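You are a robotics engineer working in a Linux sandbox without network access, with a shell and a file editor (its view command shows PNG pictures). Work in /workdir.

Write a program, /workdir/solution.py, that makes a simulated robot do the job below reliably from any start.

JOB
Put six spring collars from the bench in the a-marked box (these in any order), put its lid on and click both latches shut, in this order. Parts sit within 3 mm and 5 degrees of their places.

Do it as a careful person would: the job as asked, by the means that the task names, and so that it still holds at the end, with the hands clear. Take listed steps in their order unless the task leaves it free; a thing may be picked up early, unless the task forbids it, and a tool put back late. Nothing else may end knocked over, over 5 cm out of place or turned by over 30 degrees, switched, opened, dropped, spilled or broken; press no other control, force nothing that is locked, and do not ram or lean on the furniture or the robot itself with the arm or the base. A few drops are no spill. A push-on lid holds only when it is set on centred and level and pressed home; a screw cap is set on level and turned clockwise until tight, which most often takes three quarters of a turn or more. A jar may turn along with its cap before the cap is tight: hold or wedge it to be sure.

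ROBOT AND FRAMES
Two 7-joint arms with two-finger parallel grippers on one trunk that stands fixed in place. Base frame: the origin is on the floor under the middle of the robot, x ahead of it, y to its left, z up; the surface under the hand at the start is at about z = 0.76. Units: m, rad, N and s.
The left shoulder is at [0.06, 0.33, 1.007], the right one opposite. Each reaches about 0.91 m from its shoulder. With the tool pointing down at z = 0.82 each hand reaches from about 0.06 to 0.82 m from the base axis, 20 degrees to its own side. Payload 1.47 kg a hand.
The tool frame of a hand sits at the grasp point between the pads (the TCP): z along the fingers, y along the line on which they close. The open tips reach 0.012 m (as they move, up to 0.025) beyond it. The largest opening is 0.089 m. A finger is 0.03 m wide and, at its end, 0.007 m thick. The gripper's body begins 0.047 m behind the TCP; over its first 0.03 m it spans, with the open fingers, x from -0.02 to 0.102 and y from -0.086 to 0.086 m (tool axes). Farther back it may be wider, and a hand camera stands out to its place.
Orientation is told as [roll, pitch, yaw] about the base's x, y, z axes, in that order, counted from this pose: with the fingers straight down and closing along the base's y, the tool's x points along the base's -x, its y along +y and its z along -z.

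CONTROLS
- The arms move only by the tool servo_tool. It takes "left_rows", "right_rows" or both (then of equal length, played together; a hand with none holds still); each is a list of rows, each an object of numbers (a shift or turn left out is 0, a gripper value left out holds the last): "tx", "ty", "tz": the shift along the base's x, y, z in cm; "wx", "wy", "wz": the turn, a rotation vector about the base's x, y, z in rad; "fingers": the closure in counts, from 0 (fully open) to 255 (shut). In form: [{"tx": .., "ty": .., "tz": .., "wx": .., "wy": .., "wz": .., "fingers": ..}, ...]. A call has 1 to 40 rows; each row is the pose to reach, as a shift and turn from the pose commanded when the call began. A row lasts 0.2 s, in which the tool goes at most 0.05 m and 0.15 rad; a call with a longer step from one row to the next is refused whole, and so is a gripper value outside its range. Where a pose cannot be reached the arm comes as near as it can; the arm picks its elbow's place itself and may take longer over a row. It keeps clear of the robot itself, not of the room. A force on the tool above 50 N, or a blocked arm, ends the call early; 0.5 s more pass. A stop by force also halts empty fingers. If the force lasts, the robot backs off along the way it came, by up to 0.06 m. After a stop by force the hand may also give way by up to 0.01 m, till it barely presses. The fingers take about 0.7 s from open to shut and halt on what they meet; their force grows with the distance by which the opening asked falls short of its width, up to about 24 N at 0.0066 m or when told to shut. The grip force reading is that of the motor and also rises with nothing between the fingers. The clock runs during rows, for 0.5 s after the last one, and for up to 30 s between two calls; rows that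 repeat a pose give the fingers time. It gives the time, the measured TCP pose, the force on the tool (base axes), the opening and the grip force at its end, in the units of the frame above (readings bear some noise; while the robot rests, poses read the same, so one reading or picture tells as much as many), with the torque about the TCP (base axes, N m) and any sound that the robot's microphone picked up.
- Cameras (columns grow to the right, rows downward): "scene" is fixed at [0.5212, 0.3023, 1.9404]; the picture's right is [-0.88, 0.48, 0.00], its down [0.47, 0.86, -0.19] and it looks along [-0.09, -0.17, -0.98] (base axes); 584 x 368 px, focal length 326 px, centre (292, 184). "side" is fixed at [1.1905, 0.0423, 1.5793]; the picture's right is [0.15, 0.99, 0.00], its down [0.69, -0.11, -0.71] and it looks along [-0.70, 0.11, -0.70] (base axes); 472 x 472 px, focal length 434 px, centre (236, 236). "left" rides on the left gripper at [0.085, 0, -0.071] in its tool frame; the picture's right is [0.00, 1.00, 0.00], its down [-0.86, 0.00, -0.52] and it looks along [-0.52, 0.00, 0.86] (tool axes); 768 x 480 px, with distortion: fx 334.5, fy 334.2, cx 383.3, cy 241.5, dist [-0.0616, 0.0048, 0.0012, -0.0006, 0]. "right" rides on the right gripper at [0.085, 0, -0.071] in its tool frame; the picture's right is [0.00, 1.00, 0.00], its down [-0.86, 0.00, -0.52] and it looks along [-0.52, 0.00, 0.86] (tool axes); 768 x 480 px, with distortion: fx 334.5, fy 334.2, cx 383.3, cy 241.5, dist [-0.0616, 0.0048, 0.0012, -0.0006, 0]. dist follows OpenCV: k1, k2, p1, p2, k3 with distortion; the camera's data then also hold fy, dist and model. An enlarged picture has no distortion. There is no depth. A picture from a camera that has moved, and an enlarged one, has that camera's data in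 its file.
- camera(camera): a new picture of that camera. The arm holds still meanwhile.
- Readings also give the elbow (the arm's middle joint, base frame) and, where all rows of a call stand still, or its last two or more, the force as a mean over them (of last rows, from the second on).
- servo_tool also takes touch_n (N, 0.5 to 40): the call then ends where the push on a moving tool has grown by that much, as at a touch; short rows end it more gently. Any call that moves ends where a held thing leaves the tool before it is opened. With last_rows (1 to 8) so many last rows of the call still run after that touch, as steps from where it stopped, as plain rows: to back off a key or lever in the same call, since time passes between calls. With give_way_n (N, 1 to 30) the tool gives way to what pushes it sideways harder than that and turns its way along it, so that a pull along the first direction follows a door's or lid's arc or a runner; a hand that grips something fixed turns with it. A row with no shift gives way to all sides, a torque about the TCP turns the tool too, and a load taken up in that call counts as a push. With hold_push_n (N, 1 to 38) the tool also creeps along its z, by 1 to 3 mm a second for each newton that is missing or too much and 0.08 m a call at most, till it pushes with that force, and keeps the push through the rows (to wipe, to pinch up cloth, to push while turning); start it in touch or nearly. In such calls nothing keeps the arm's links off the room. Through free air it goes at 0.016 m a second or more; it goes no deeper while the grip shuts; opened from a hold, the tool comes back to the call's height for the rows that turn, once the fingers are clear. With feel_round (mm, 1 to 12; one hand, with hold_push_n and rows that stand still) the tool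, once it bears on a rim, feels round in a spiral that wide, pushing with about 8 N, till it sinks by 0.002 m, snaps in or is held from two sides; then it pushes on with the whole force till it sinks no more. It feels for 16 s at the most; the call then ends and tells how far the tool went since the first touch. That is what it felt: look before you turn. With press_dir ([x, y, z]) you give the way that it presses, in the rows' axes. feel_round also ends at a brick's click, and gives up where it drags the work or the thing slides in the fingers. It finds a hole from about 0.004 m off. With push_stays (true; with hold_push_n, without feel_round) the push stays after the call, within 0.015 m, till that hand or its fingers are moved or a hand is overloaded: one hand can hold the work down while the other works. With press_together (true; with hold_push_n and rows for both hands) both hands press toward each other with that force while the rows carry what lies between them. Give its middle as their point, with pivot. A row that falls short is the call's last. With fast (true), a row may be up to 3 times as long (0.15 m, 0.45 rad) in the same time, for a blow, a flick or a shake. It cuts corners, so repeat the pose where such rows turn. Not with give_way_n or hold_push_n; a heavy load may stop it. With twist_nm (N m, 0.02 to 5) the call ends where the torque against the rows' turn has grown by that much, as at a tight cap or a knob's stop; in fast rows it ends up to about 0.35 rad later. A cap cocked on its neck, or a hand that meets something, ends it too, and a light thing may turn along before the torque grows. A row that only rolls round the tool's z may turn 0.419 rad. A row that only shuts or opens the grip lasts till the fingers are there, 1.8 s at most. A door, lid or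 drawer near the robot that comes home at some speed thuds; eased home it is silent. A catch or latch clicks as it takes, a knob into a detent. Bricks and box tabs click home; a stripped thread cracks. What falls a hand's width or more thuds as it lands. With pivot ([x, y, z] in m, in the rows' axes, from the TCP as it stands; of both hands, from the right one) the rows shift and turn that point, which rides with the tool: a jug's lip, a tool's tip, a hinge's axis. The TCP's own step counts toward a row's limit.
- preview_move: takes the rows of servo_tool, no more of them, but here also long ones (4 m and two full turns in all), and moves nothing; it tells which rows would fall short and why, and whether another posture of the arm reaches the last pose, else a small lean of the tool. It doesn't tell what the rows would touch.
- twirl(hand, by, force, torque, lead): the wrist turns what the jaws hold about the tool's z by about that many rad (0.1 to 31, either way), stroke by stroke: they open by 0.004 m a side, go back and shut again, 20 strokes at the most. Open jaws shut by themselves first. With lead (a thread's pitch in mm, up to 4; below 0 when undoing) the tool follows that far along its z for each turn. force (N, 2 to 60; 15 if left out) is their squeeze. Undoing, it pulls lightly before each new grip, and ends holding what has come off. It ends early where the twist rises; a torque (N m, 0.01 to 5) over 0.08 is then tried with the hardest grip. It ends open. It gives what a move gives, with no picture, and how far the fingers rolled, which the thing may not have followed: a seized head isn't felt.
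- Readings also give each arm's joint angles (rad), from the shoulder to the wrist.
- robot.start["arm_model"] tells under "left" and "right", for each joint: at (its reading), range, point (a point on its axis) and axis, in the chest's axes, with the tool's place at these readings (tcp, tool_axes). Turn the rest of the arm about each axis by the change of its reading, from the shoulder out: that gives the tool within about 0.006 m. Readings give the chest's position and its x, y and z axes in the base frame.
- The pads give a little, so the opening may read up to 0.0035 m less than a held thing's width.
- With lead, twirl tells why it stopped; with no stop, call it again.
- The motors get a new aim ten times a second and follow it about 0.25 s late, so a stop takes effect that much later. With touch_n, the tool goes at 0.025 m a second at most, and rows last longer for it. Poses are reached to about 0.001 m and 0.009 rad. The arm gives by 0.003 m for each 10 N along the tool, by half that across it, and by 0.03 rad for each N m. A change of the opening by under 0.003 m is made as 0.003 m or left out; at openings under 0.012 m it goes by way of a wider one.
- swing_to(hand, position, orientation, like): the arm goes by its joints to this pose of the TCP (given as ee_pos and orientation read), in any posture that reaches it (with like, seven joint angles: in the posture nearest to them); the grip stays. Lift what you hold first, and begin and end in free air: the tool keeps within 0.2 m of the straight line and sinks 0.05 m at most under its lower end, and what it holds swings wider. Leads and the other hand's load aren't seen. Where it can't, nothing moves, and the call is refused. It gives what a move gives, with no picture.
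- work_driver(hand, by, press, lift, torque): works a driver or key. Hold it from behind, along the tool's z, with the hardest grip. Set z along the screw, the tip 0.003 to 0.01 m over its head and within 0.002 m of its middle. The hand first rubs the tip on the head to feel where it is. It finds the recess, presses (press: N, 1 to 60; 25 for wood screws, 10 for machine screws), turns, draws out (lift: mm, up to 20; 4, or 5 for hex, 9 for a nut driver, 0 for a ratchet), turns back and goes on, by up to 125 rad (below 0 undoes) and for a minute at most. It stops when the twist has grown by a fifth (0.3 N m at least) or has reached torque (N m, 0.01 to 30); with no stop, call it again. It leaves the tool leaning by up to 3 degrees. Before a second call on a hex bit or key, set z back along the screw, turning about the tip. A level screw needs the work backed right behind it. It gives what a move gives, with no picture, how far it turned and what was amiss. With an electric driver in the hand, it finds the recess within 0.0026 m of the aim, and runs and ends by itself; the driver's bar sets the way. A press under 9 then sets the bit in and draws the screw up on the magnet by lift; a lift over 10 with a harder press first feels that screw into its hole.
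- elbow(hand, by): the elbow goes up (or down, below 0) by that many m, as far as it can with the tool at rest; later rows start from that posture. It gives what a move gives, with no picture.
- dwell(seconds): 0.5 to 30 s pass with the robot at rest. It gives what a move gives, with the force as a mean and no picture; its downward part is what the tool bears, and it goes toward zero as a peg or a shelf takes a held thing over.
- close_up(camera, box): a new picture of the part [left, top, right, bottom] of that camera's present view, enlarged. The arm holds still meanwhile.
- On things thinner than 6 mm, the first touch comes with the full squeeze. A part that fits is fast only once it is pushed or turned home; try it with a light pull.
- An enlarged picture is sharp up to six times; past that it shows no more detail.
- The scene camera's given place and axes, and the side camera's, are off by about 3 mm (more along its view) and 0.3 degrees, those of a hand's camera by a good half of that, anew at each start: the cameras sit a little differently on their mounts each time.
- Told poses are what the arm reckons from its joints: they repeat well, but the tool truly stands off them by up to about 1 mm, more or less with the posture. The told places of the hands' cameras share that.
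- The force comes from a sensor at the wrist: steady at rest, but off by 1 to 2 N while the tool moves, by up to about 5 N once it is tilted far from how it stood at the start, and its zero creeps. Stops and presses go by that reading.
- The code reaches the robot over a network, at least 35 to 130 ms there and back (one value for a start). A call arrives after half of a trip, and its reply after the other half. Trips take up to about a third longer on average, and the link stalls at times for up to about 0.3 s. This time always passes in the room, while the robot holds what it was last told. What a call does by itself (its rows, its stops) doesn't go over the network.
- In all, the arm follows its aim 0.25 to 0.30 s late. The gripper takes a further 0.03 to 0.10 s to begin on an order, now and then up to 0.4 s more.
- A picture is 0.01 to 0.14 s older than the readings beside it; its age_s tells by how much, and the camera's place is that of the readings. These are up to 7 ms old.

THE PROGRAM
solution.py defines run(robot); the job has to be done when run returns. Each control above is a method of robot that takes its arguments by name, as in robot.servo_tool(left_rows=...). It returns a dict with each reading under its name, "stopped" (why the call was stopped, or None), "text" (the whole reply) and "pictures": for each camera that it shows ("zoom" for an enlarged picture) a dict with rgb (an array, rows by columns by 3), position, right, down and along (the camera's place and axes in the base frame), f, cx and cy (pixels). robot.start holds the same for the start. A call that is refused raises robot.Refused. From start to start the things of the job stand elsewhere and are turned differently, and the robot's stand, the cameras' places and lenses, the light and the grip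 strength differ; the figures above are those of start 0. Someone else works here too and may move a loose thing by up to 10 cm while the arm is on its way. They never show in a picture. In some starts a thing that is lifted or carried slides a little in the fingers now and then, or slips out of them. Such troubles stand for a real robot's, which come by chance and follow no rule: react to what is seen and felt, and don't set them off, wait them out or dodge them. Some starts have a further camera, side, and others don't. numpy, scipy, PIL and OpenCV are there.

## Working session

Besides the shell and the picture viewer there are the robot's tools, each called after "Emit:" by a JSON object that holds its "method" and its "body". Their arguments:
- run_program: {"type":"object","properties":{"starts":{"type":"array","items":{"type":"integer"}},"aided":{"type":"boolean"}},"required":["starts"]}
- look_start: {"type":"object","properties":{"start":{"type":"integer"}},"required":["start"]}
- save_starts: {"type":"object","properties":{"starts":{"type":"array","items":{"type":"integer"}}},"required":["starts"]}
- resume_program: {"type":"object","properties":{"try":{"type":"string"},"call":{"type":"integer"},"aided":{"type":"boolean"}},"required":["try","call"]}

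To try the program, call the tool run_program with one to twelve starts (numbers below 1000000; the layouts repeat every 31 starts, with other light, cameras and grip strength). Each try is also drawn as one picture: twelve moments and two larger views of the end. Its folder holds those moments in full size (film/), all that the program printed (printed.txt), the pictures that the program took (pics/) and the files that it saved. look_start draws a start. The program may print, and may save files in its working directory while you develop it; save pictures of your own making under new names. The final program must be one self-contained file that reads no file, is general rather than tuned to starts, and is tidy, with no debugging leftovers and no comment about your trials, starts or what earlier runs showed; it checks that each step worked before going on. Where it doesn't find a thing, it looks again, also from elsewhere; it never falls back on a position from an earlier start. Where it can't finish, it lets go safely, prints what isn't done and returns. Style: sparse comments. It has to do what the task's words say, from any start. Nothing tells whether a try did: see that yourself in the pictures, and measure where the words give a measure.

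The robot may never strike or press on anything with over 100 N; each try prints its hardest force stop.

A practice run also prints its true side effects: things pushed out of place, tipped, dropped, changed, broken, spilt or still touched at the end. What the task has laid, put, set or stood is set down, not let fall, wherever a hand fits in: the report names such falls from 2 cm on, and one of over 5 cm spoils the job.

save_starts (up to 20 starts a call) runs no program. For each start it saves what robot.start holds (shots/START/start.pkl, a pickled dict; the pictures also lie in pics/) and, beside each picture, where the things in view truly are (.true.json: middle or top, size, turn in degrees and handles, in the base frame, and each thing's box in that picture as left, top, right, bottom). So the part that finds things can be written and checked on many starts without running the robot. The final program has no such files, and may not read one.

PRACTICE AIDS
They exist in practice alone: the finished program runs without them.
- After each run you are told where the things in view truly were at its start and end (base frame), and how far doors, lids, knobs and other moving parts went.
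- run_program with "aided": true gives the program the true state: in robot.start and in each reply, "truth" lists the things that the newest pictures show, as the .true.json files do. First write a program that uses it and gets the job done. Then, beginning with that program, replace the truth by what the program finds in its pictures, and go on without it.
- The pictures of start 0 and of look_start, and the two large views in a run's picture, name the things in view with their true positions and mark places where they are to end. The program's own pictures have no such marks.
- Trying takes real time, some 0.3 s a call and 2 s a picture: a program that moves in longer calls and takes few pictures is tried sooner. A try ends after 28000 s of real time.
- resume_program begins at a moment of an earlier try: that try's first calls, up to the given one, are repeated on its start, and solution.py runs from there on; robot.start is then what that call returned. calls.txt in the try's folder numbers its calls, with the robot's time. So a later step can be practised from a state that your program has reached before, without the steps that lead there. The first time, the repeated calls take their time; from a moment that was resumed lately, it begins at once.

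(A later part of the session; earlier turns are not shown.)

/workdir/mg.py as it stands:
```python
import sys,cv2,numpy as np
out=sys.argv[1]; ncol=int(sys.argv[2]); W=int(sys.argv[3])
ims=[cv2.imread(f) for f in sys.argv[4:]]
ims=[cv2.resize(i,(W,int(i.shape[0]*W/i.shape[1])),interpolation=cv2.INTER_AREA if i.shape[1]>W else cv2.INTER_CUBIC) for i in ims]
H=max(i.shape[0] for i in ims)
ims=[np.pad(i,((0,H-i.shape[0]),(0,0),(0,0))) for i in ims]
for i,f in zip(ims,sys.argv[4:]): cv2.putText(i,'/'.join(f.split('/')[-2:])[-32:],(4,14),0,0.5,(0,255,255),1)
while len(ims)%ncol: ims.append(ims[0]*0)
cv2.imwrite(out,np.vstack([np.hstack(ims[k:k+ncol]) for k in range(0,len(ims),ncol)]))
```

```bash
cd /workdir; cat src/i_latch.py src/z_run.py src/f_job.py
```

```text
    # -------- latches

    def latch(self, end):
        """The middle of a latch's hinge, with x pointing away from the box."""
        frame = self.room.box._replace(yaw=self.room.box.yaw + np.pi * end)
        return frame._replace(at=to_world(frame, [HINGE_OUT, 0, HINGE_Z]))

    def measure_covered_box(self, arm):
        self.use(arm)
        lid = self.measure(arm, LID, self.seated_lid(), both_ways=True)
        if not lies_seated(lid):
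            raise Hitch('the lid does not lie level on the box')
        self.room.box = alike(Thing(flat(lid.at), lid.yaw, 1), self.room.box)

    def confirm_covered_box(self, arm):
        def shows_it(pic):
            fit = fit_outline(pic, LID, self.seated_lid(), share=0.3)
            return fit.score > 0.4 and apart(fit, self.seated_lid()) < 0.013
        if not (shows_it(arm.picture()) or any(map(shows_it, self.fixed_pictures()))):
            raise Hitch('the box is not where it should be')

    def flick_at(self, latch, side, lean):
        """The edge of the shut fingertips swings the flap out by its end, then gets behind it and lays it over."""
        R = attitude(latch.yaw + np.pi + side, lean)
        edge = R @ [0.015, 0.007 * np.clip(4 * side, -1, 1), tip_reach(0)]
        along = np.clip(side, -1, 1) * (FLAP_HALF - 0.01)

        def edge_at(out, up):
            return Pose(to_world(latch, [out, along, up]) - edge, R)

        def arc(radius, *angles):
            return [edge_at(radius * np.sin(a), -radius * np.cos(a)) for a in deg(np.linspace(*angles))]
        under = edge_at(0.006, -0.034)
        back = shifted(under, 0.006 * unit(latch.yaw) - 0.06 * R[:, 2])
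        above = at_height(shifted(back, 0.006 * unit(latch.yaw)), under.p[2] + 0.09)
        swing = [edge_at(0.005, -0.029), edge_at(0.005, -0.025), *arc(FLAP_END, 25, 120, 10)]
        regrip = [*arc(FLAP_END + 0.01, 115, 48, 5), edge_at(0.012, -0.019)]
        push = [edge_at(0.012, -0.015), *arc(FLAP_BACK, 55, 172, 9)]
        return Flick(above, between(above, back, 0.02) + between(back, under, 0.015), swing, regrip, push,
                     [edge_at(0.015, 0.03), edge_at(0.025, 0.06)])

    def flick_plans(self, arm, latch, spare=0.008):
        options = itertools.product(deg([0, 15, -15, 30, -30, 45, -45, 55, -55, 63, -63]), deg([60, 67, 53, 75]))
        for side, lean in sorted(options, key=lambda option: abs(option[0]) + 8 * abs(option[1] - deg(60))):
            flick = self.flick_at(latch, side, lean)
            poses = [flick.above, *flick.way_in, *flick.swing[1::2], *flick.regrip, *flick.push[:5], *flick.way_out]
            if all(arm.reaches(pose, spare) and arm.spare(pose) < 0.3 for pose in poses):
                points = np.vstack([pose.p + SHUT_HAND @ pose.R.T for pose in poses])
                if (self.room.box_distance(points, flaps=False).min() > 0.004
                        and self.room.block_distance(points).min() > 0.02
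                        and self.room.link_clearance(arm, poses) > 0.02):
                    yield flick

    def pinch_plans(self, arm, latch):
        """One finger in the lid's groove and the other outside the flap, as upright as the reach allows."""
        for lean in deg([0, 8, -8, 16, -16, 24, -24]):
            aim = flat(to_world(latch, [-0.007, 0, 0])) + (GROOVE + 0.015 * abs(np.sin(lean))) * UP
            attitudes = [attitude(latch.yaw + side, lean) for side in deg([90, -90])]
            poses = [Pose(aim - tip_reach(PINCH_GAP) * R[:, 2], R) for R in attitudes]
            for pose in sorted(poses, key=lambda pose: abs(arm.posture(pose)[1])):
                if arm.reaches(shifted(pose, 0.015 * UP), 0.005):
                    yield pose

    def pinching_arm(self, end):
        plans = [(arm, next(self.pinch_plans(arm, self.latch(end)), None)) for arm in (self.left, self.right)]
        costs = {arm: 1 + pose.R[2, 2] + 0.005 * (arm is not self.working) for arm, pose in plans if pose is not None}
        return min(costs, key=costs.get, default=None)

    def flick(self, end):
        """Swings the flap up; False if neither hand gets at it."""
        for arm in (self.left, self.right):
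            if any(self.flick_plans(arm, self.latch(end))):
                self.measure_covered_box(arm)
                for flick in self.flick_plans(arm, self.latch(end)):
                    way = self.way(arm, flick.above, 0, then=flick.way_in + flick.swing[::3] + flick.regrip)
                    if way is not None:
                        arm.follow(way, 0)
                        self.confirm_covered_box(arm)
                        arm.follow(flick.way_in + flick.way_in[-1:])
                        arm.clicked = False
                        for stroke in (flick.swing, flick.regrip, flick.push):
                            arm.follow(stroke, touch_n=10)
                        arm.follow(flick.way_out)
                        self.latched[end] |= arm.clicked
                        return True
        return False

    def pinch(self, arm, end, pose):
        self.go(arm, arm.pulled_in(shifted(pose, 0.035 * UP), 0.002), PINCH_GAP)
        self.confirm_covered_box(arm)
        arm.follow([shifted(pose, 0.015 * UP)] * 2)
        felt = arm.touch(shifted(pose, -0.005 * UP), 3)
        if not felt or arm.pose.p[2] > pose.p[2] + 0.006:
            raise Hitch('the fingers did not find the groove in the lid')
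        arm.clicked = False
        for force in (10, 15, 20):
            if force > 10:
                arm.grip(arm.gap + 0.008)
            arm.press(force)
            arm.grip(0)
            if arm.clicked or arm.gap < SHUT_LATCH:
                break

    def unpinch(self, arm, end):
        arm.grip(max(arm.gap, 0.026) + 0.008)
        self.rise(arm)
        self.latched[end] |= arm.clicked

    def turn_box(self, end):
        """Turns and draws the box, by the least that lets a hand get at this latch."""
        box, home = self.room.box, self.box_home
        nearer = unit(bearing(self.left.shoulder - home.at))
        options = itertools.product(deg([0, 10, -10, 18, -18, 26, -26, 35, -35]), (0, 0.02, 0.04))
        for spin, pull in sorted(options, key=lambda option: abs(option[0]) + 8 * option[1]):
            goal = self.room.box = Thing(home.at + pull * nearer, home.yaw + spin, 1)
            helps = (not np.allclose([*goal.at, goal.yaw], [*box.at, box.yaw], atol=0.012)
                     and self.pinching_arm(end) is not None
                     and any(any(self.flick_plans(arm, self.latch(end), 0.015)) for arm in (self.left, self.right)))
            self.room.box = box
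            if helps:
                return self.drag_box(1 - end, goal._replace(yaw=goal.yaw + np.sign(spin) * deg(7)))
        raise Hitch('a latch is out of reach')

    def drag_box(self, end, goal):
        arm = self.pinching_arm(end) or self.left
        self.measure_covered_box(arm)
        box = self.room.box

        def carried(pose, share):
            spin = turn(UP * share * (goal.yaw - box.yaw))
            return Pose(box.at + share * (goal.at - box.at) + spin @ (pose.p - box.at), spin @ pose.R)
        pose = next((pose for pose in self.pinch_plans(arm, self.latch(end)) if arm.reaches(carried(pose, 1))), None)
        if pose is None:
            raise Hitch('the box is out of reach')
        self.pinch(arm, end, pose)
        arm.follow([carried(arm.pose, share) for share in np.linspace(0.1, 1, 10)], touch_n=25)
        self.room.box = goal
        self.unpinch(arm, end)

    def shut_latch(self, end):
        if self.pinching_arm(end) is None or not self.flick(end):
            self.turn_box(end)
            if not self.flick(end):
                raise Hitch('no hand gets at the latch')
        if self.latched[end]:
            return
        arm = self.pinching_arm(end) or self.left
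        self.measure_covered_box(arm)
        pose = next(self.pinch_plans(arm, self.latch(end)), None)
        if pose is None:
            raise Hitch('the latch is out of reach')
        self.pinch(arm, end, pose)
        self.unpinch(arm, end)
        if not self.latched[end]:
            raise Hitch('the latch did not click')

    def shut_latches(self):
        self.box_home = self.room.box
        for end in sorted((0, 1), key=lambda end: self.latch(end).at[0]):
            self.attempt(lambda: self.shut_latch(end), 4)
        if apart(self.room.box, self.box_home) > 0.025 or abs(self.room.box.yaw - self.box_home.yaw) > deg(15):
            self.attempt(lambda: self.drag_box(1 - end, self.box_home), 2)

    # -------- the end

    def clear_hands(self):
        try:
            self.attempt(lambda: self.park(self.working or self.left), 3)
        except Unfinished:
            print('A hand could not be parked.')

    def report(self):
        missing = [f'{self.wanted()} of the collars are not in the box'] * (self.wanted() > 0)
        missing += ['the lid is not on'] * (not self.lid_on)
        missing += [f'{self.latched.count(False)} of the latches did not click shut'] * (not all(self.latched))
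        print('Not done: ' + '; '.join(missing) + '.' if missing else 'Done.')


def run(robot):
    job = Job(robot)
    with suppress(Unfinished):
        job.attempt(job.survey, 3)
        job.pack_collars()
        job.attempt(job.put_lid_on, 15)
        job.shut_latches()
    job.clear_hands()
    job.report()


# ---------------------------------------------------------------- the job

WORK_AREA = (np.array([0.6, 0.15, 0.0]), np.array([0.38, 0.62]))
COIL_GAP, COIL_WALL, PACK_LEAN = 0.03, 0.0245, deg(-12)
HOVER, OVER_BOX = 0.048, 0.997
STRAP_GAP, OVER_STRAP, PRESSED_IN = 0.031, 0.0205, 0.003
FLAP_HALF, FLAP_END, FLAP_BACK = 0.043, 0.0197, 0.0145
GROOVE, PINCH_GAP, SHUT_LATCH = 0.9348, 0.044, 0.0283
SHUT_HAND = np.vstack(hand_pieces(0, step=0.005)[:8] + hand_pieces(0)[8:])

Grasp = namedtuple('Grasp', 'twist lean side')
Flick = namedtuple('Flick', 'above way_in swing regrip push way_out')


class Unfinished(Exception):
    pass


def lies_seated(lid):
    return abs(BENCH + lid.at[2] - LID_SEAT) < 0.008 and np.linalg.norm(lid.tilt) < deg(1.5)


def lid_underside(lid, sag=0.0):
    rings = np.vstack([scale * LID.outline[::3] for scale in (1, 0.8, 0.6)])
    return to_world(lid, rings - (LID_HEIGHT + sag) * UP) + LID.top * UP


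def strap_pose(lid, grasp):
    """The hand on the lid's strap; leaning along it reaches farther, but holds by the pads' corners only."""
    R = axes(lid) @ attitude(grasp.twist, grasp.lean)
    well = lid.at + LID.top * UP + (OVER_STRAP - 0.0245) * axes(lid)[:, 2]
    return Pose(well - R @ [-0.015 * np.sign(grasp.lean), 0, 0.0245], R)


def coil_pose(collar, grasp):
    """The hand on a coil's wall, one finger inside; `twist` is its heading from the collar's handles."""
    R = attitude(collar.yaw + grasp.twist, grasp.lean)
    tip_z = BENCH + 0.004 + 0.015 * abs(np.sin(grasp.lean))
    aim = collar.at + grasp.side * COIL_WALL * R[:, 1] + 0.78 * UP
    return Pose(aim + R[:, 2] * ((tip_z - aim[2]) / R[2, 2] - 0.0245), R)


class Job:
    def __init__(self, robot):
        self.robot, readings = robot, dict(robot.start)
        self.left, self.right = (Arm(robot, readings, side) for side in ('left', 'right'))
        self.fixed_cameras = [name for name in ('scene', 'side') if name in robot.start['pictures']]
        pics = {name: dict(pic) for name, pic in robot.start['pictures'].items()}
        for arm in (self.left, self.right):
            pics[arm.side] = arm.with_fingers(pics[arm.side])
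        self.first_pics = list(pics.values())
        self.room = Room(blocked_ground(self.first_pics))
        self.lid = self.lid_home = self.box_home = None
        self.box_tints = {}
        self.working = None
        self.stacks, self.stack_tops = [0, 0], [0.003, 0.003]
        self.lost_over_box = self.fallen_in = 0
        self.lid_on, self.latched = False, [False, False]
        self.must_search = False
        self.places, self.failed = [], []

    # -------- getting about

    def way(self, arm, goal, gap=None, then=(), margin=0.025):
        """Poses that lead to the goal, and from which the arm can go on through `then`; None if there are none."""
        body = hand_body(arm.gap if gap is None else gap, None if arm.load is None else arm.load.points)
        arm.raise_elbow()
        routes = itertools.islice(self.room.routes(arm, arm.pose, goal, body, True, margin), 3 if then else None)
        return next((poses + [goal] for poses in routes if arm.previews([*poses, *then])), None)

    def go(self, arm, goal, gap=None):
        poses = self.way(arm, goal, gap) or self.way(arm, goal, gap, margin=0.008)
        if poses is None:
            raise Hitch(f'no clear way for the {arm.side} hand')
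        if gap is not None and arm.gap > gap + 0.02:
            arm.grip(gap)
        arm.follow(poses, gap)

    def park(self, arm):
        place = np.array([0.3, 0.56 * arm.sign, 1.15])
        if np.linalg.norm(arm.pose.p - place) > 0.02:
            outward = bearing(place - arm.shoulder)
            roll = np.clip(arm.posture(arm.pose)[1], -2.0, 2.0)
            self.go(arm, Pose(place, attitude(outward + roll)))

    def use(self, arm):
        if self.working is not arm:
            self.park(self.right if arm is self.left else self.left)
            self.working = arm

    def rise(self, arm):
        """Draws the hand straight up, clear of whatever it is near."""
        here = arm.pose
        over_box = self.room.box is not None and BOX.outside(to_local(self.room.box, here.p)) < 0.0
        z = OVER_BOX if over_box else 0.845
        if here.p[2] < z - 0.005:
            arm.follow([arm.pulled_in(pose, 0.002) for pose in between(here, at_height(here, z), 0.015)])

    def let_go(self, arm):
        """Sets down whatever the hand holds, where it came from if there is a way."""
        if arm.load is not None:
            spot = arm.load.home
            try:
                self.rise(arm)
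                self.go(arm, arm.pulled_in(at_height(spot, max(arm.pose.p[2], spot.p[2] + HOVER))))
                seen = self.best_outline(self.fixed_pictures(), BOX)
                self.room.box = alike(seen or self.room.box, self.room.box)
                spot = self.room.beside_box(spot, arm.load.points, 0.015)
                self.go(arm, shifted(spot, HOVER * UP))
            except Slipped:
                raise
            except Hitch:
                pass
            arm.set_down(between(arm.pose, at_height(arm.pose, spot.p[2] - 0.006), 0.004), spot.p[2])
            arm.load = None
            arm.grip(arm.gap + 0.01)
        self.rise(arm)

    def attempt(self, step, tries):
        """Runs a step; after a hitch frees the hand and runs it anew."""
        for _ in range(tries):
            try:
                if self.working is not None:
                    self.let_go(self.working)
                return step()
            except (Hitch, ValueError, self.robot.Refused) as hitch:
                print(f'{hitch}; trying again')
        raise Unfinished

    # -------- looking

    def fixed_pictures(self):
        return [dict(self.robot.camera(camera=name)['pictures'][name]) for name in self.fixed_cameras]

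    def look_down(self, arm, at, z, headings=None, slant=np.zeros(3)):
        """A picture from above a place, or from as near as the arm gets; `slant` tips the view."""
        def view_pose(z, heading):
            R = turn(slant) @ attitude(heading, CAMERA_TILT)
            return Pose(at + z * UP - R @ CAMERA, R)
        outward = bearing(at - arm.shoulder)
        if headings is None:
            roll = arm.posture(arm.pose)[1]
            headings = outward + np.array(sorted(deg(np.arange(-135, 136, 15)), key=lambda a: abs(a - roll)))
        body = hand_body(arm.gap, None if arm.load is None else arm.load.points)
        poses = [view_pose(z + rise, heading) for rise in (0, 0.04, 0.08) for heading in headings]
        poses += [arm.pulled_in(view_pose(max(z, low), heading), 0.02)
                  for low in (1.1, 1.2) for heading in (headings[0], outward)]
        clear = (pose for pose in poses if arm.reaches(pose) and self.room.clearance(arm, [pose], body) > 0.02)
        for pose in itertools.islice(clear, 4):
            way = self.way(arm, pose)
            if way is not None:
                arm.follow(way)
                return arm.picture()
        raise NoView('no place to look from')

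    def look_at(self, arm, shape, thing, headings=None):
        """A picture of the box or lid from within 25 degrees of face-on."""
        tilt = np.linalg.norm(thing.tilt)
        slant = thing.tilt * (1 - deg(25) / max(tilt, deg(25)))
        eye = thing.at + shape.top * UP + turn(slant) @ UP * (0.21 + 0.1 * tilt)
        return self.look_down(arm, flat(eye), eye[2], headings, slant)

    def best_outline(self, pics, shape):
        near = Thing(WORK_AREA[0] + (LID_SEAT - BENCH) * UP * self.lid_on, 0, 0)
        found = best([find_outline(pic, shape, near, WORK_AREA[1]) for pic in pics])
        return found if found.score > 0.6 else None

    def guesses(self, arm, shape, known):
        """Where the box or lid may be, from ever more thorough looks."""
        yield known
        if shape is LID and self.lid_home is not None:
            yield from self.fallen_lid_guesses(arm)
        yield self.best_outline(self.fixed_pictures(), shape)
        for y in (0.25, 0.55, -0.05):
            yield self.best_outline([self.look_down(arm, np.array([0.55, y, 0]), 1.28)], shape)

    def box_tint(self, arm):
        return self.box_tints.get(arm, -1)

    def vetted_lid(self, arm, pic, fit):
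        return fit if blueness(pic, LID, fit) > self.box_tint(arm) + 0.08 else fit._replace(score=0.0)

    def close_fit(self, arm, shape, guess, headings):
        pic, free = self.look_at(arm, shape, guess, headings), shape is LID and not self.lid_on
        if free:
            pic = without_box(pic, self.box_tint(arm))
        fit = fit_outline(pic, shape, guess, free=free)
        if fit.score < 0.8:
            fit = best([fit, find_outline(pic, shape, guess, (0.12, 0.12), free)])
        if shape is LID:
            fit = self.vetted_lid(arm, pic, fit)
        elif fit.score >= 0.65:
            self.box_tints.setdefault(arm, blueness(pic, BOX, fit))
        return alike(fit, guess)

    def confirm(self, arm, shape, guess, both_ways):
        """The pose from close by, or None; opposite headings cancel the camera's own error."""
        for _ in range(3):
            outward, first = bearing(guess.at - arm.shoulder), np.copysign(np.pi / 2, arm.posture(arm.pose)[1])
            fits = []
            for headings in ([outward + first], [outward - first]) if both_ways else (None,):
                fits.append(fit := self.close_fit(arm, shape, guess, headings))
                if fit.score < 0.65 or apart(fit, guess) > 0.025 or apart(fit, fits[0]) > 0.012:
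                    break
            else:
                return Thing(*(np.mean(values, axis=0) for values in zip(*fits)))
            if fit.score < 0.55:
                break
            guess = fit
        return None

    def measure(self, arm, shape, known, both_ways=False):
        for guess in filter(None, self.guesses(arm, shape, known)):
            with suppress(NoView):
                if found := self.confirm(arm, shape, guess, both_ways):
                    return found
        raise Hitch(f'the {shape.name} was not found')

    def measure_box(self, arm, both_ways=False):
        self.room.box = alike(self.measure(arm, BOX, self.room.box, both_ways), self.room.box)

    def notice_collars(self, pic, centre, half, res=0.001):
        seen = [collar for collar in find_collars(pic, centre, half, res)
                if self.room.distance(collar.at[None] + RING_TOP * UP)[0] > 0.015]
        self.room.collars = seen + [old for old in self.room.collars if all(apart(old, new) > 0.045 for new in seen)]
        return seen

    def wanted(self):
        return COUNT - sum(self.stacks) - self.fallen_in

    def search_collars(self):
        """Looks over the bench until all the missing collars are known, or there is nowhere else to look."""
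        self.room.collars, self.must_search = [], False
        for pic in self.fixed_pictures():
            self.notice_collars(pic, *WORK_AREA)
        first = self.working or self.left
        spots = [(self.left, 0.48, -0.02), (self.right, 0.55, -0.18), (self.right, 0.72, -0.05),
                 (self.left, 0.72, 0.2), (self.left, 0.4, 0.25), (self.left, 0.6, 0.5)]
        for arm, x, y in sorted(spots[:2], key=lambda spot: spot[0] is not first) + spots[2:]:
            if len(self.room.collars) >= self.wanted():
                break
            self.use(arm)
            self.notice_collars(self.look_down(arm, np.array([x, y, 0]), 1.17), (x, y), (0.3, 0.3))
        self.fallen_in = int(np.clip(COUNT - sum(self.stacks) - len(self.room.collars), 0, self.lost_over_box))

    def survey(self):
        self.room.box = self.best_outline(self.first_pics, BOX)
        self.lid = self.best_outline(self.first_pics, LID)
        for pic in sorted(self.first_pics, key=lambda pic: 'fingers' in pic):
            self.notice_collars(pic, *WORK_AREA)
        self.use(self.left)
        self.measure_box(self.left)
        self.must_search = len(self.room.collars) < COUNT
```

```bash
cd /workdir; cat runs/054_start176/printed.txt; head -5 runs/054_start176/calls.txt; wc -l runs/054_start176/calls.txt; ls runs/054_start176/pics | tr '\n' ' ' | head -c 3000; echo; cat runs/054_start155/printed.txt; ls runs/054_start155/pics | tr '\n' ' '
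```

```text
the box was not found; trying again
the box was not found; trying again
the box was not found; trying again
the box was not found; trying again
the box was not found; trying again
the box was not found; trying again
the box was not found; trying again
the box was not found; trying again
the box was not found; trying again
the box was not found; trying again
the box was not found; trying again
the box was not found; trying again
Done.
1 6.1 s elbow
2 6.2 s preview_move
3 10.0 s servo_tool
4 10.1 s preview_move
5 11.9 s servo_tool
874 runs/054_start176/calls.txt
000_left.json 000_left.png 000_right.json 000_right.png 000_scene.json 000_scene.png 000_side.json 000_side.png 008_left.json 008_left.png 014_left.json 014_left.png 020_left.json 020_left.png 024_left.json 024_left.png 034_left.json 034_left.png 040_left.json 040_left.png 045_left.json 045_left.png 057_left.json 057_left.png 063_left.json 063_left.png 066_left.json 066_left.png 080_right.json 080_right.png 085_right.json 085_right.png 091_right.json 091_right.png 103_right.json 103_right.png 109_right.json 109_right.png 113_right.json 113_right.png 122_right.json 122_right.png 128_right.json 128_right.png 133_right.json 133_right.png 140_scene.json 140_scene.png 141_side.json 141_side.png 147_left.json 147_left.png 152_left.json 152_left.png 155_left.json 155_left.png 158_left.json 158_left.png 159_scene.json 159_scene.png 160_side.json 160_side.png 163_left.json 163_left.png 166_left.json 166_left.png 169_left.json 169_left.png 172_left.json 172_left.png 176_left.json 176_left.png 179_left.json 179_left.png 183_left.json 183_left.png 186_left.json 186_left.png 190_left.json 190_left.png 193_left.json 193_left.png 197_left.json 197_left.png 198_scene.json 198_scene.png 199_side.json 199_side.png 202_left.json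 202_left.png 206_left.json 206_left.png 209_left.json 209_left.png 213_left.json 213_left.png 214_scene.json 214_scene.png 215_side.json 215_side.png 218_left.json 218_left.png 221_left.json 221_left.png 224_left.json 224_left.png 227_left.json 227_left.png 230_left.json 230_left.png 233_left.json 233_left.png 236_left.json 236_left.png 240_left.json 240_left.png 244_left.json 244_left.png 248_left.json 248_left.png 251_left.json 251_left.png 256_left.json 256_left.png 259_left.json 259_left.png 262_left.json 262_left.png 265_left.json 265_left.png 266_scene.json 266_scene.png 267_side.json 267_side.png 270_left.json 270_left.png 273_left.json 273_left.png 276_left.json 276_left.png 279_left.json 279_left.png 282_left.json 282_left.png 285_left.json 285_left.png 288_left.json 288_left.png 292_left.json 292_left.png 296_left.json 296_left.png 299_left.json 299_left.png 302_left.json 302_left.png 306_left.json 306_left.png 310_left.json 310_left.png 311_scene.json 311_scene.png 312_side.json 312_side.png 315_left.json 315_left.png 319_left.json 319_left.png 322_left.json 322_left.png 325_left.json 325_left.png 328_left.json 328_left.png 329_scene.json 329_scene.png 330_side.json 330_side.png 333_left.json 333_left.png 336_left.json 336_left.png 339_left.json 339_left.png 342_left.json 342_left.png 345_left.json 345_left.png 348_left.json 348_left.png 351_left.json 351_left.png 354_left.json 354_left.png 359_left.json 359_left.png 363_left.json 363_left.png 366_left.json 366_left.png 370_left.json 370_left.png 373_left.json 373_left.png 374_scene.json 374_scene.png 375_side.json 375_side.png 378_left.json 378_left.png 381_left.json 381_left.png 384_left.json 384_left.png 387_left.json 387_left.png 390_left.json 390_left.png 393_left.json 393_l
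the fingers did not find the groove in the lid; trying again
the fingers did not find the groove in the lid; trying again
the fingers did not find the groove in the lid; trying again
the fingers did not find the groove in the lid; trying again
Not done: 2 of the latches did not click shut.
000_left.json 000_left.png 000_right.json 000_right.png 000_scene.json 000_scene.png 000_side.json 000_side.png 006_left.json 006_left.png 011_left.json 011_left.png 015_left.json 015_left.png 021_left.json 021_left.png 025_left.json 025_left.png 039_left.json 039_left.png 044_left.json 044_left.png 050_left.json 050_left.png 054_left.json 054_left.png 066_left.json 066_left.png 070_left.json 070_left.png 076_left.json 076_left.png 080_left.json 080_left.png 090_left.json 090_left.png 096_left.json 096_left.png 099_left.json 099_left.png 110_left.json 110_left.png 115_left.json 115_left.png 119_left.json 119_left.png 132_right.json 132_right.png 138_right.json 138_right.png 150_left.json 150_left.png 156_left.json 156_left.png 159_left.json 159_left.png 166_scene.json 166_scene.png 167_side.json 167_side.png 170_left.json 170_left.png 174_left.json 174_left.png 179_left.json 179_left.png 183_left.json 183_left.png 205_left.json 205_left.png 209_left.json 209_left.png 213_left.json 213_left.png 217_left.json 217_left.png 226_left.json 226_left.png 231_left.json 231_left.png 234_left.json 234_left.png 240_left.json 240_left.png 244_left.json 244_left.png 248_left.json 248_left.png 249_scene.json 249_scene.png 250_side.json 250_side.png 258_left.json 258_left.png 263_left.json 263_left.png 266_left.json 266_left.png 272_left.json 272_left.png 276_left.json 276_left.png 280_left.json 280_left.png 288_left.json 288_left.png 293_left.json 293_left.png 296_left.json 296_left.png 302_left.json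 302_left.png 306_left.json 306_left.png 309_left.json 309_left.png 310_scene.json 310_scene.png 311_side.json 311_side.png 319_left.json 319_left.png 323_left.json 323_left.png 327_left.json 327_left.png 
```

View /workdir/runs/054_start155/film.png

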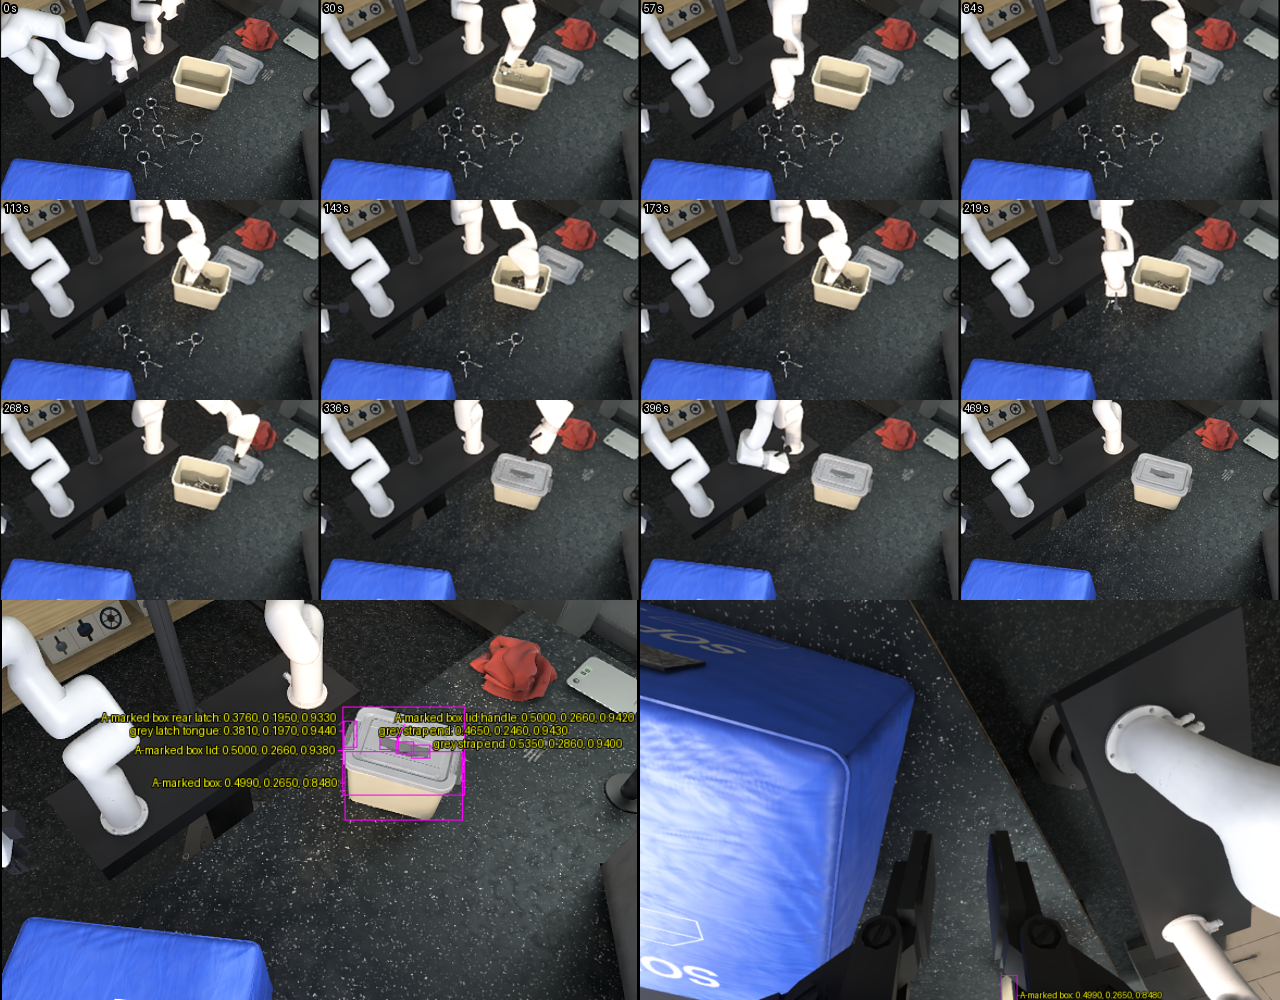

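```bash
cd /workdir; sed -n 160,260p runs/054_start155/calls.txt | tr '\n' ';'; cd runs/054_start155/pics; python /workdir/mg.py /tmp/m1.png 3 640 183_left.png 205_left.png 209_left.png 213_left.png 217_left.png 226_left.png 231_left.png 234_left.png 240_left.png
```

```text
160 275.1 s servo_tool;161 276.1 s servo_tool;162 277.5 s servo_tool;163 279.1 s servo_tool;164 280.1 s servo_tool;165 285.1 s servo_tool;166 286.6 s servo_tool;167 290.5 s servo_tool;168 292.1 s servo_tool;169 294.3 s servo_tool;170 295.5 s servo_tool;171 296.3 s servo_tool;172 296.4 s preview_move;173 298.6 s servo_tool;174 298.7 s camera;175 298.9 s preview_move;176 301.1 s servo_tool;177 301.2 s camera;178 301.3 s preview_move;179 306.0 s servo_tool;180 307.8 s servo_tool;181 307.9 s camera;182 308.0 s preview_move;183 312.9 s servo_tool;184 314.6 s servo_tool;185 314.7 s camera;186 317.4 s servo_tool;187 320.5 s servo_tool;188 323.2 s servo_tool;189 325.9 s servo_tool;190 326.9 s servo_tool;191 327.0 s preview_move;192 329.2 s servo_tool;193 329.3 s camera;194 329.4 s preview_move;195 334.0 s servo_tool;196 335.8 s servo_tool;197 335.9 s camera;198 336.2 s preview_move;199 338.9 s servo_tool;200 338.9 s camera;201 339.9 s servo_tool;202 341.6 s servo_tool;203 342.6 s servo_tool;204 342.7 s preview_move;205 345.3 s servo_tool;206 345.4 s camera;207 345.7 s preview_move;208 350.3 s servo_tool;209 352.1 s servo_tool;210 352.2 s camera;211 352.6 s preview_move;212 355.0 s servo_tool;213 355.0 s camera;214 355.1 s camera;215 355.2 s camera;216 357.9 s servo_tool;217 361.0 s servo_tool;218 363.8 s servo_tool;219 366.5 s servo_tool;220 367.5 s servo_tool;221 367.6 s preview_move;222 370.1 s servo_tool;223 370.2 s camera;224 370.3 s preview_move;225 374.9 s servo_tool;226 376.7 s servo_tool;227 376.8 s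 camera;228 377.2 s preview_move;229 379.8 s servo_tool;230 379.8 s camera;231 380.9 s servo_tool;232 382.6 s servo_tool;233 383.6 s servo_tool;234 383.7 s preview_move;235 386.3 s servo_tool;236 386.4 s camera;237 386.7 s preview_move;238 391.3 s servo_tool;239 393.1 s servo_tool;240 393.2 s camera;241 393.6 s preview_move;242 396.1 s servo_tool;243 396.2 s camera;244 398.8 s servo_tool;245 401.9 s servo_tool;246 404.7 s servo_tool;247 407.4 s servo_tool;248 408.6 s servo_tool;249 408.6 s preview_move;250 411.0 s servo_tool;251 411.2 s camera;252 411.3 s preview_move;253 415.9 s servo_tool;254 417.7 s servo_tool;255 417.8 s camera;256 418.2 s preview_move;257 420.8 s servo_tool;258 420.9 s camera;259 421.9 s servo_tool;260 423.6 s servo_tool;
```

View /tmp/m1.png

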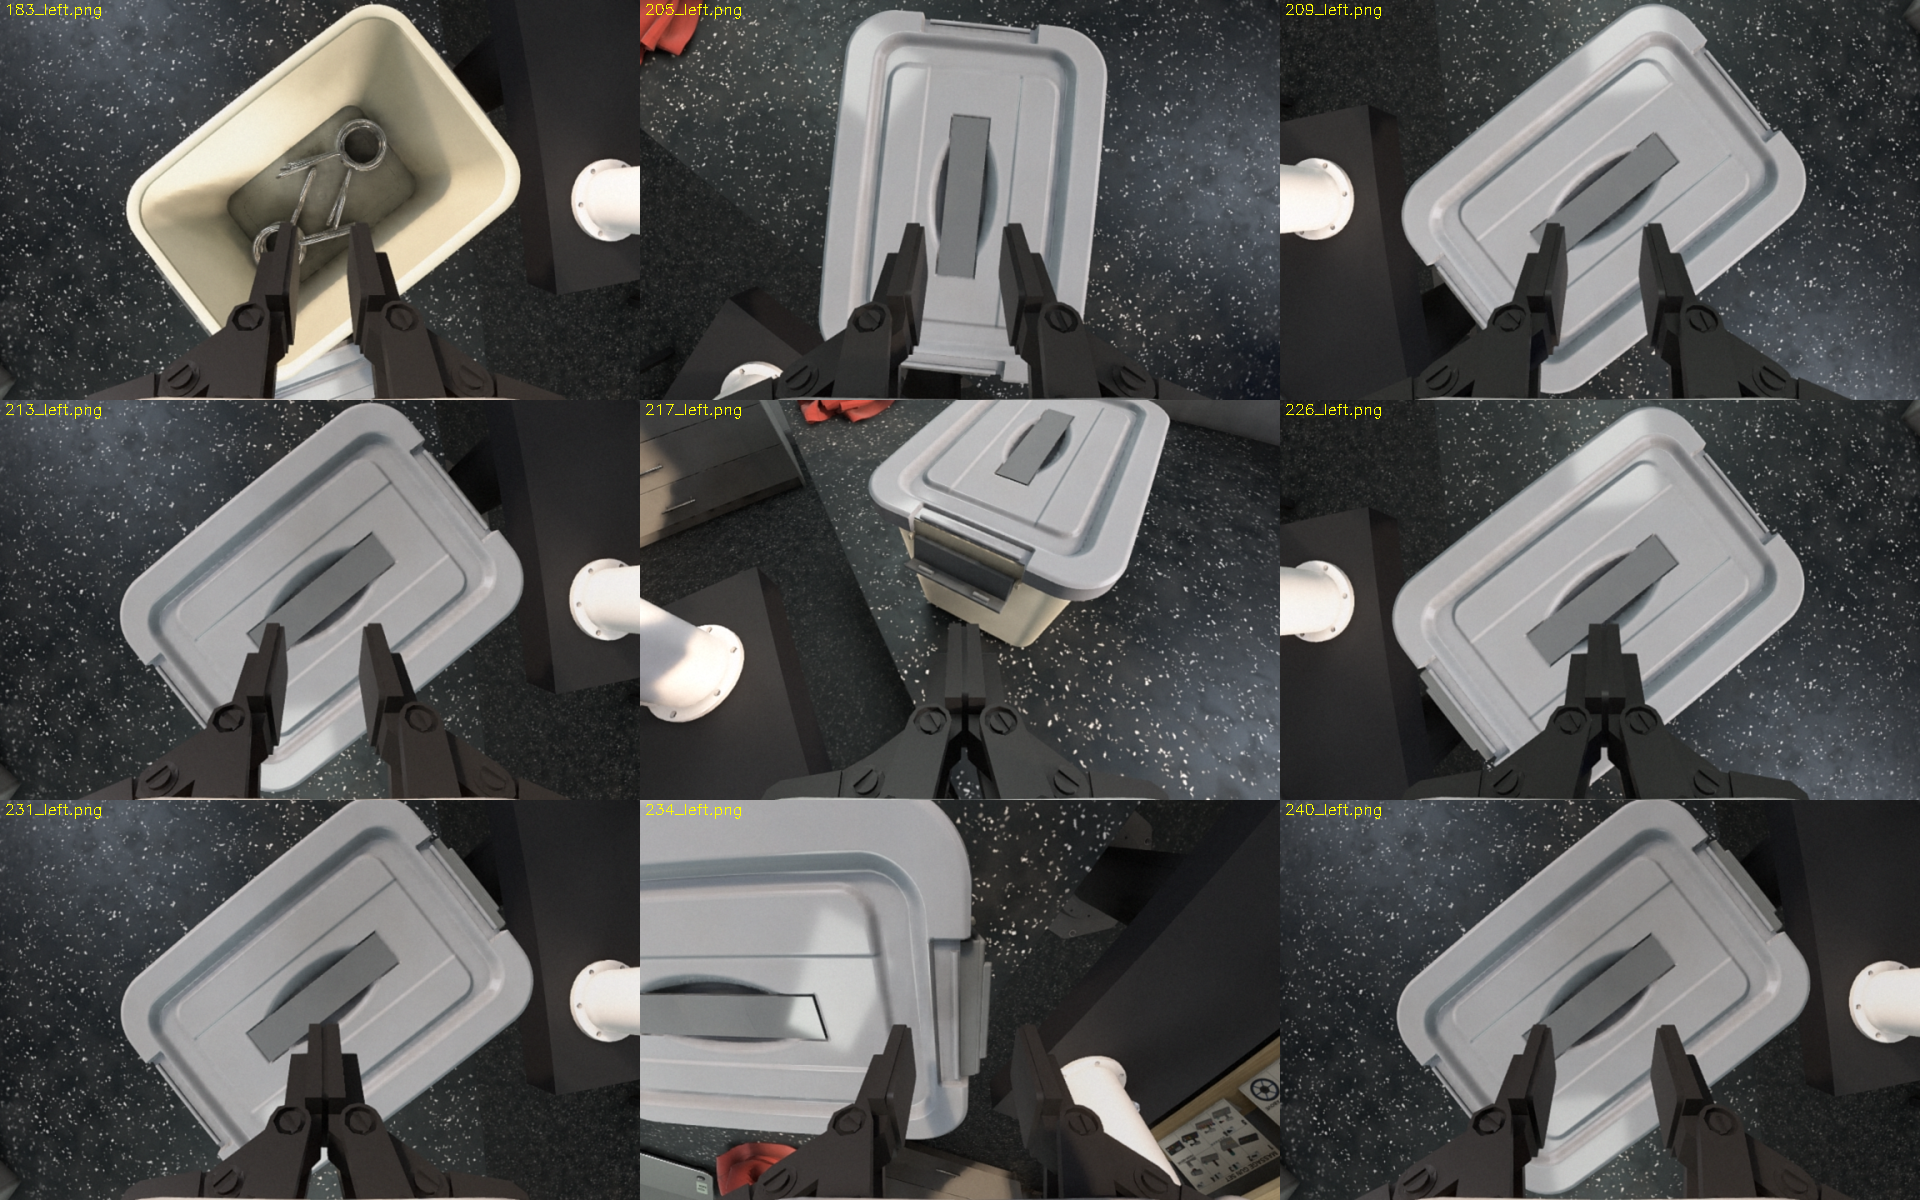

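```bash
cd /workdir; cat dev/resume.py dev/r_latch.py; cat build.sh; cat src/d_arm.py; cat > solution.py <<'EOF'
def run(robot):
    r = robot.start
    print(r['text'][:900])
    r = robot.camera(camera='scene')
    for t in r['truth']:
        if 'box' in t['name'] or 'strap' in t['name'] or 'latch' in t['name']:
            print(t)
EOF
```

```text
def resumed_job(robot):
    st = robot.start
    st['arm_model'] = {'left': {'point': [[0.06, 0.33, 0]]}, 'right': {'point': [[0.06, -0.33, 0]]}}
    pics = {}
    for cam in ('scene', 'side', 'left', 'right'):
        try: pics[cam] = robot.camera(camera=cam)['pictures'][cam]
        except robot.Refused: pass
    st['pictures'] = pics
    job = Job(robot)
    job.stacks = [3, 3]
    return job
def run(robot):
    job = resumed_job(robot); job.working = job.left
    pic = job.first_pics[-2]
    lid = find_outline(pic, LID, Thing(flat(job.left.pose.p) + (LID_SEAT - BENCH) * UP, 0, 0), (0.15, 0.15), True)
    job.room.box = Thing(flat(lid.at), lid.yaw, 1); job.room.box_top = 0.941; job.lid_on = True
    try:
        job.shut_latches(); job.park(job.working)
    except Unfinished: print('Not done')
#!/bin/sh
# build.sh [dev] [extra files]: joins the parts into solution.py
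cd /workdir
cat src/[a-z]_*.py | python3 -c "import re,sys; sys.stdout.write(re.sub(r'\n{4,}', '\n\n\n', sys.stdin.read()))" > solution.py
if [ "$1" = dev ]; then shift; cat "$@" dev/wrap.py >> solution.py; fi
python3 -c "import ast;ast.parse(open('solution.py').read())" && wc -l solution.py


# ---------------------------------------------------------------- arms

DOWN = np.diag([-1.0, 1.0, -1.0])
OPEN = 0.0888
CAMERA, CAMERA_TILT = np.array([0.085, 0.0, -0.071]), deg(31)
UPPER_ARM, FOREARM, WRIST_OFFSET, WRIST_BACK = 0.2977, 0.3512, 0.076, 0.247
ROLL_LIMIT = 2.98


class Hitch(Exception):
    """A step went wrong in a way that another look may put right."""


class Slipped(Hitch):
    pass


class NoView(Hitch):
    pass


Load = namedtuple('Load', 'name points least_gap home')


def attitude(heading, lean=0.0, toward=None):
    """Tool axes with the camera's side facing `heading` and the fingers leaning `toward` a bearing."""
    toward = heading if toward is None else toward
    return turn(np.cross(unit(toward), UP) * lean) @ turn(UP * (heading - np.pi)) @ DOWN


def heading_and_lean(R):
    return yaw_and_tilt(R * [1, -1, -1])


def shifted(pose, by):
    return Pose(pose.p + by, pose.R)


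def at_height(pose, z):
    return Pose(flat(pose.p) + z * UP, pose.R)


def between(a, b, step=0.04, long_way=False):
    """Evenly spaced poses from just after a up to b."""
    (heading_a, lean_a), (heading_b, lean_b) = heading_and_lean(a.R), heading_and_lean(b.R)
    swing = wrap(heading_b - heading_a)
    swing -= long_way * np.copysign(2 * np.pi, swing)
    n = max(np.linalg.norm(b.p - a.p) / step, np.hypot(swing, np.linalg.norm(lean_b - lean_a)) / 0.135, 1)
    return [Pose(a.p + (b.p - a.p) * k, turn(lean_a + (lean_b - lean_a) * k) @ attitude(heading_a + swing * k))
            for k in np.linspace(0, 1, int(np.ceil(n - 1e-6)) + 1)[1:]]


def closure(gap):
    return int(np.clip(round((OPEN - gap) / 0.00035), 0, 255)) if gap else 255


def tip_reach(gap):
    return np.interp(gap, [0, 0.031, 0.045, 0.06, 0.075, OPEN], [0.0242, 0.0246, 0.0233, 0.0212, 0.0172, 0.012])


def hand_pieces(gap, grown=0.0, step=0.015):
    """Point clouds of the hand's convex pieces in tool axes, fingers first."""
    tip, pad = tip_reach(gap), gap / 2
    knuckle = (-0.036 - 0.3 * gap, -0.012, 0.012, 0.01, 0.051 + 0.42 * gap)
    sections = [
        ((tip, -0.015, 0.015, pad, pad + 0.007), (tip - 0.011, -0.015, 0.015, pad, pad + 0.007)),
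        ((tip - 0.011, -0.015, 0.015, pad, pad + 0.013), (tip - 0.042, -0.015, 0.015, pad, pad + 0.013)),
        ((tip - 0.042, -0.012, 0.012, pad, pad + 0.013), knuckle),
        (knuckle, (-0.085, -0.012, 0.012, 0.01, 0.05)),
        ((-0.045, -0.026, 0.026, 0, 0.052), (-0.15, -0.038, 0.038, 0, 0.046)),
        ((-0.082, -0.057, -0.03, 0, 0.018), (-0.118, -0.057, -0.03, 0, 0.018)),
        ((-0.066, 0.075, 0.109, 0, 0.015), (-0.098, 0.075, 0.109, 0, 0.015)),
        ((-0.15, -0.04, 0.04, 0, 0.053), (-0.19, -0.04, 0.04, 0, 0.053))]
    pieces = []
    for near, far in sections:
        cuts = np.linspace(near, far, 2 + int((near[0] - far[0]) / step)) + grown * np.array([0, -1, 1, -1, 1])
        cuts[0, 0] += grown
        cloud = np.array([(x, y, z) for z, x0, x1, y0, y1 in cuts
                          for x in np.linspace(x0, x1, 1 + round(0.03 / step))
                          for y in np.linspace(y0, y1, 2 + int(0.75 * (y1 - y0) / step))])
        pieces += [cloud, cloud * [1, -1, 1]]
    return pieces


class Arm:
    def __init__(self, robot, readings, side):
        self.robot, self.readings, self.side = robot, readings, side
        self.sign = 1 if side == 'left' else -1
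        self.shoulder = np.add(robot.start['chest position'], robot.start['arm_model'][side]['point'][0])
        self.load = None
        self.clicked = False

    def read(self, name):
        return np.array(self.readings[f'{self.side}_{name}'], float)

    @property
    def pose(self):
        return Pose(self.read('ee_pos'), Rotation.from_euler('xyz', self.read('orientation')).as_matrix() @ DOWN)

    @property
    def gap(self):
        return float(self.read('finger_gap'))

    def note(self, reply):
        self.readings.update(reply)
        self.clicked |= 'heard: click' in reply['text']
        return reply

    def posture(self, pose):
        """Spare reach, wrist roll and elbow for a pose, with the elbow up."""
        z = pose.R[:, 2]
        flange = ahead = pose.p - WRIST_BACK * z - self.shoulder
        spares = []
        for _ in range(3):
            across = ahead - (ahead @ z) * z
            across = across / np.linalg.norm(across)
            wrist = flange - WRIST_OFFSET * across
            far = np.linalg.norm(wrist)
            spares.append(UPPER_ARM + FOREARM - far)
            bend = np.arccos(min(1, (FOREARM**2 + far**2 - UPPER_ARM**2) / (2 * FOREARM * far)))
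            rise = np.arcsin(wrist[2] / far) - bend
            ahead = np.cos(rise - deg(12.75)) * unit(bearing(wrist)) + np.sin(rise - deg(12.75)) * UP
        elbow = self.shoulder + wrist - FOREARM * (np.cos(rise) * unit(bearing(wrist)) + np.sin(rise) * UP)
        return min(spares), np.arctan2(across @ pose.R[:, 1], across @ pose.R[:, 0]), elbow

    def spare(self, pose):
        return self.posture(pose)[0]

    def reaches(self, pose, spare=0.006):
        reach, roll, _ = self.posture(pose)
        return reach > spare and abs(roll) < ROLL_LIMIT

    def pulled_in(self, pose, spare=0.006):
        """The pose, moved toward the shoulder as far as it takes to be in reach."""
        for _ in range(6):
            lack = spare - self.spare(pose)
            if lack <= 0:
                break
            pose = shifted(pose, unit(bearing(self.shoulder - pose.p + WRIST_BACK * pose.R[:, 2])) * (lack + 0.0005))
        return pose

    def roll_allows(self, start, poses, present):
        rolls = np.unwrap([self.posture(pose)[1] for pose in [start, *poses]])
        if present:
            joint = self.sign * self.read('joint angles')[6]
            rolls += joint + wrap(rolls[0] - joint) - rolls[0]
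        return abs(rolls[-1]) < ROLL_LIMIT + 0.1 and abs(rolls).max() < max(abs(rolls[0]), ROLL_LIMIT) + 0.2

    def rows(self, poses, gap=None):
        here, rows, last = self.pose, [], np.zeros(3)
        for pose in poses:
            spin = Rotation.from_matrix(pose.R @ here.R.T).as_rotvec()
            other_way = spin * (1 - 2 * np.pi / max(np.linalg.norm(spin), 1e-9))
            last = min(spin, other_way, key=lambda v: np.linalg.norm(v - last))
            row = dict(zip(('tx', 'ty', 'tz', 'wx', 'wy', 'wz'), map(float, (*(100 * (pose.p - here.p)), *last))))
            rows.append(row if gap is None else {**row, 'fingers': closure(gap)})
        return rows

    def servo(self, rows, **options):
        reply = self.note(self.robot.servo_tool(**{f'{self.side}_rows': rows}, **options))
        if self.load is not None and self.gap < self.load.least_gap:
            name, self.load = self.load.name, None
            raise Slipped(f'the {name} slipped from the fingers')
        return reply

    def previews(self, poses):
        keep = np.unique(np.linspace(0, len(poses) - 1, min(len(poses), 30)).round().astype(int))
        reply = self.robot.preview_move(**{f'{self.side}_rows': self.rows([poses[k] for k in keep])})
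        return 'fall short' not in reply['text']

    def follow(self, poses, gap=None, **options):
        """Plays the poses; True if all were reached, False if a touch ended it."""
        while poses:
            here, part = self.pose, []
            for pose in poses:
                steps = between(part[-1] if part else here, pose, 0.046)
                if part and (len(part) + len(steps) > 40 or Rotation.from_matrix(pose.R @ here.R.T).magnitude() > 2.6):
                    break
                part, poses = part + steps, poses[1:]
            reply = self.servo(self.rows(part, gap), **options)
            if not reply['stopped'] and not options and 0.005 < np.linalg.norm(self.pose.p - part[-1].p) < 0.03:
                reply = self.servo(self.rows(between(self.pose, part[-1], 0.01), gap), **options)
            if reply['stopped'] and 'touch_n' in options:
                return False
            if reply['stopped'] or np.linalg.norm(self.pose.p - part[-1].p) > 0.012:
                raise Hitch(f'the {self.side} hand was held up on its way')
        return True

    def move(self, pose, step=0.04, **options):
        return self.follow(between(self.pose, pose, step), **options)

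    def touch(self, pose, force, step=0.002):
        """Goes toward the pose; True if it met something on the way."""
        return not self.move(pose, step, touch_n=force)

    def set_down(self, poses, expected):
        """Lowers the load till it bears; a touch well above the expected height is tried again."""
        self.follow(poses, touch_n=2.5)
        for _ in range(4):
            z = self.pose.p[2]
            if z < expected + 0.008 or not self.touch(poses[-1], 3, 0.004) or z - self.pose.p[2] < 0.005:
                break

    def grip(self, gap):
        self.servo([{'fingers': closure(gap)}])

    def raise_elbow(self):
        sag = self.posture(self.pose)[2][2] - self.read('elbow')[2]
        if sag > 0.03:
            self.note(self.robot.elbow(hand=self.side, by=float(sag)))

    def press(self, force, rub=0.0):
        rounds = [{'tx': float(100 * x), 'ty': float(100 * y)} for x, y, _ in circle(rub, 0, 12)] if rub else []
        self.servo(rounds + [{}] * 5, hold_push_n=force)

    def with_fingers(self, pic):
        here = self.pose
        return {**pic, 'fingers': [here.p + piece @ here.R.T for piece in hand_pieces(self.gap, 0.002)[:10]]}

    def picture(self):
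        return self.with_fingers(self.note(self.robot.camera(camera=self.side))['pictures'][self.side])
```

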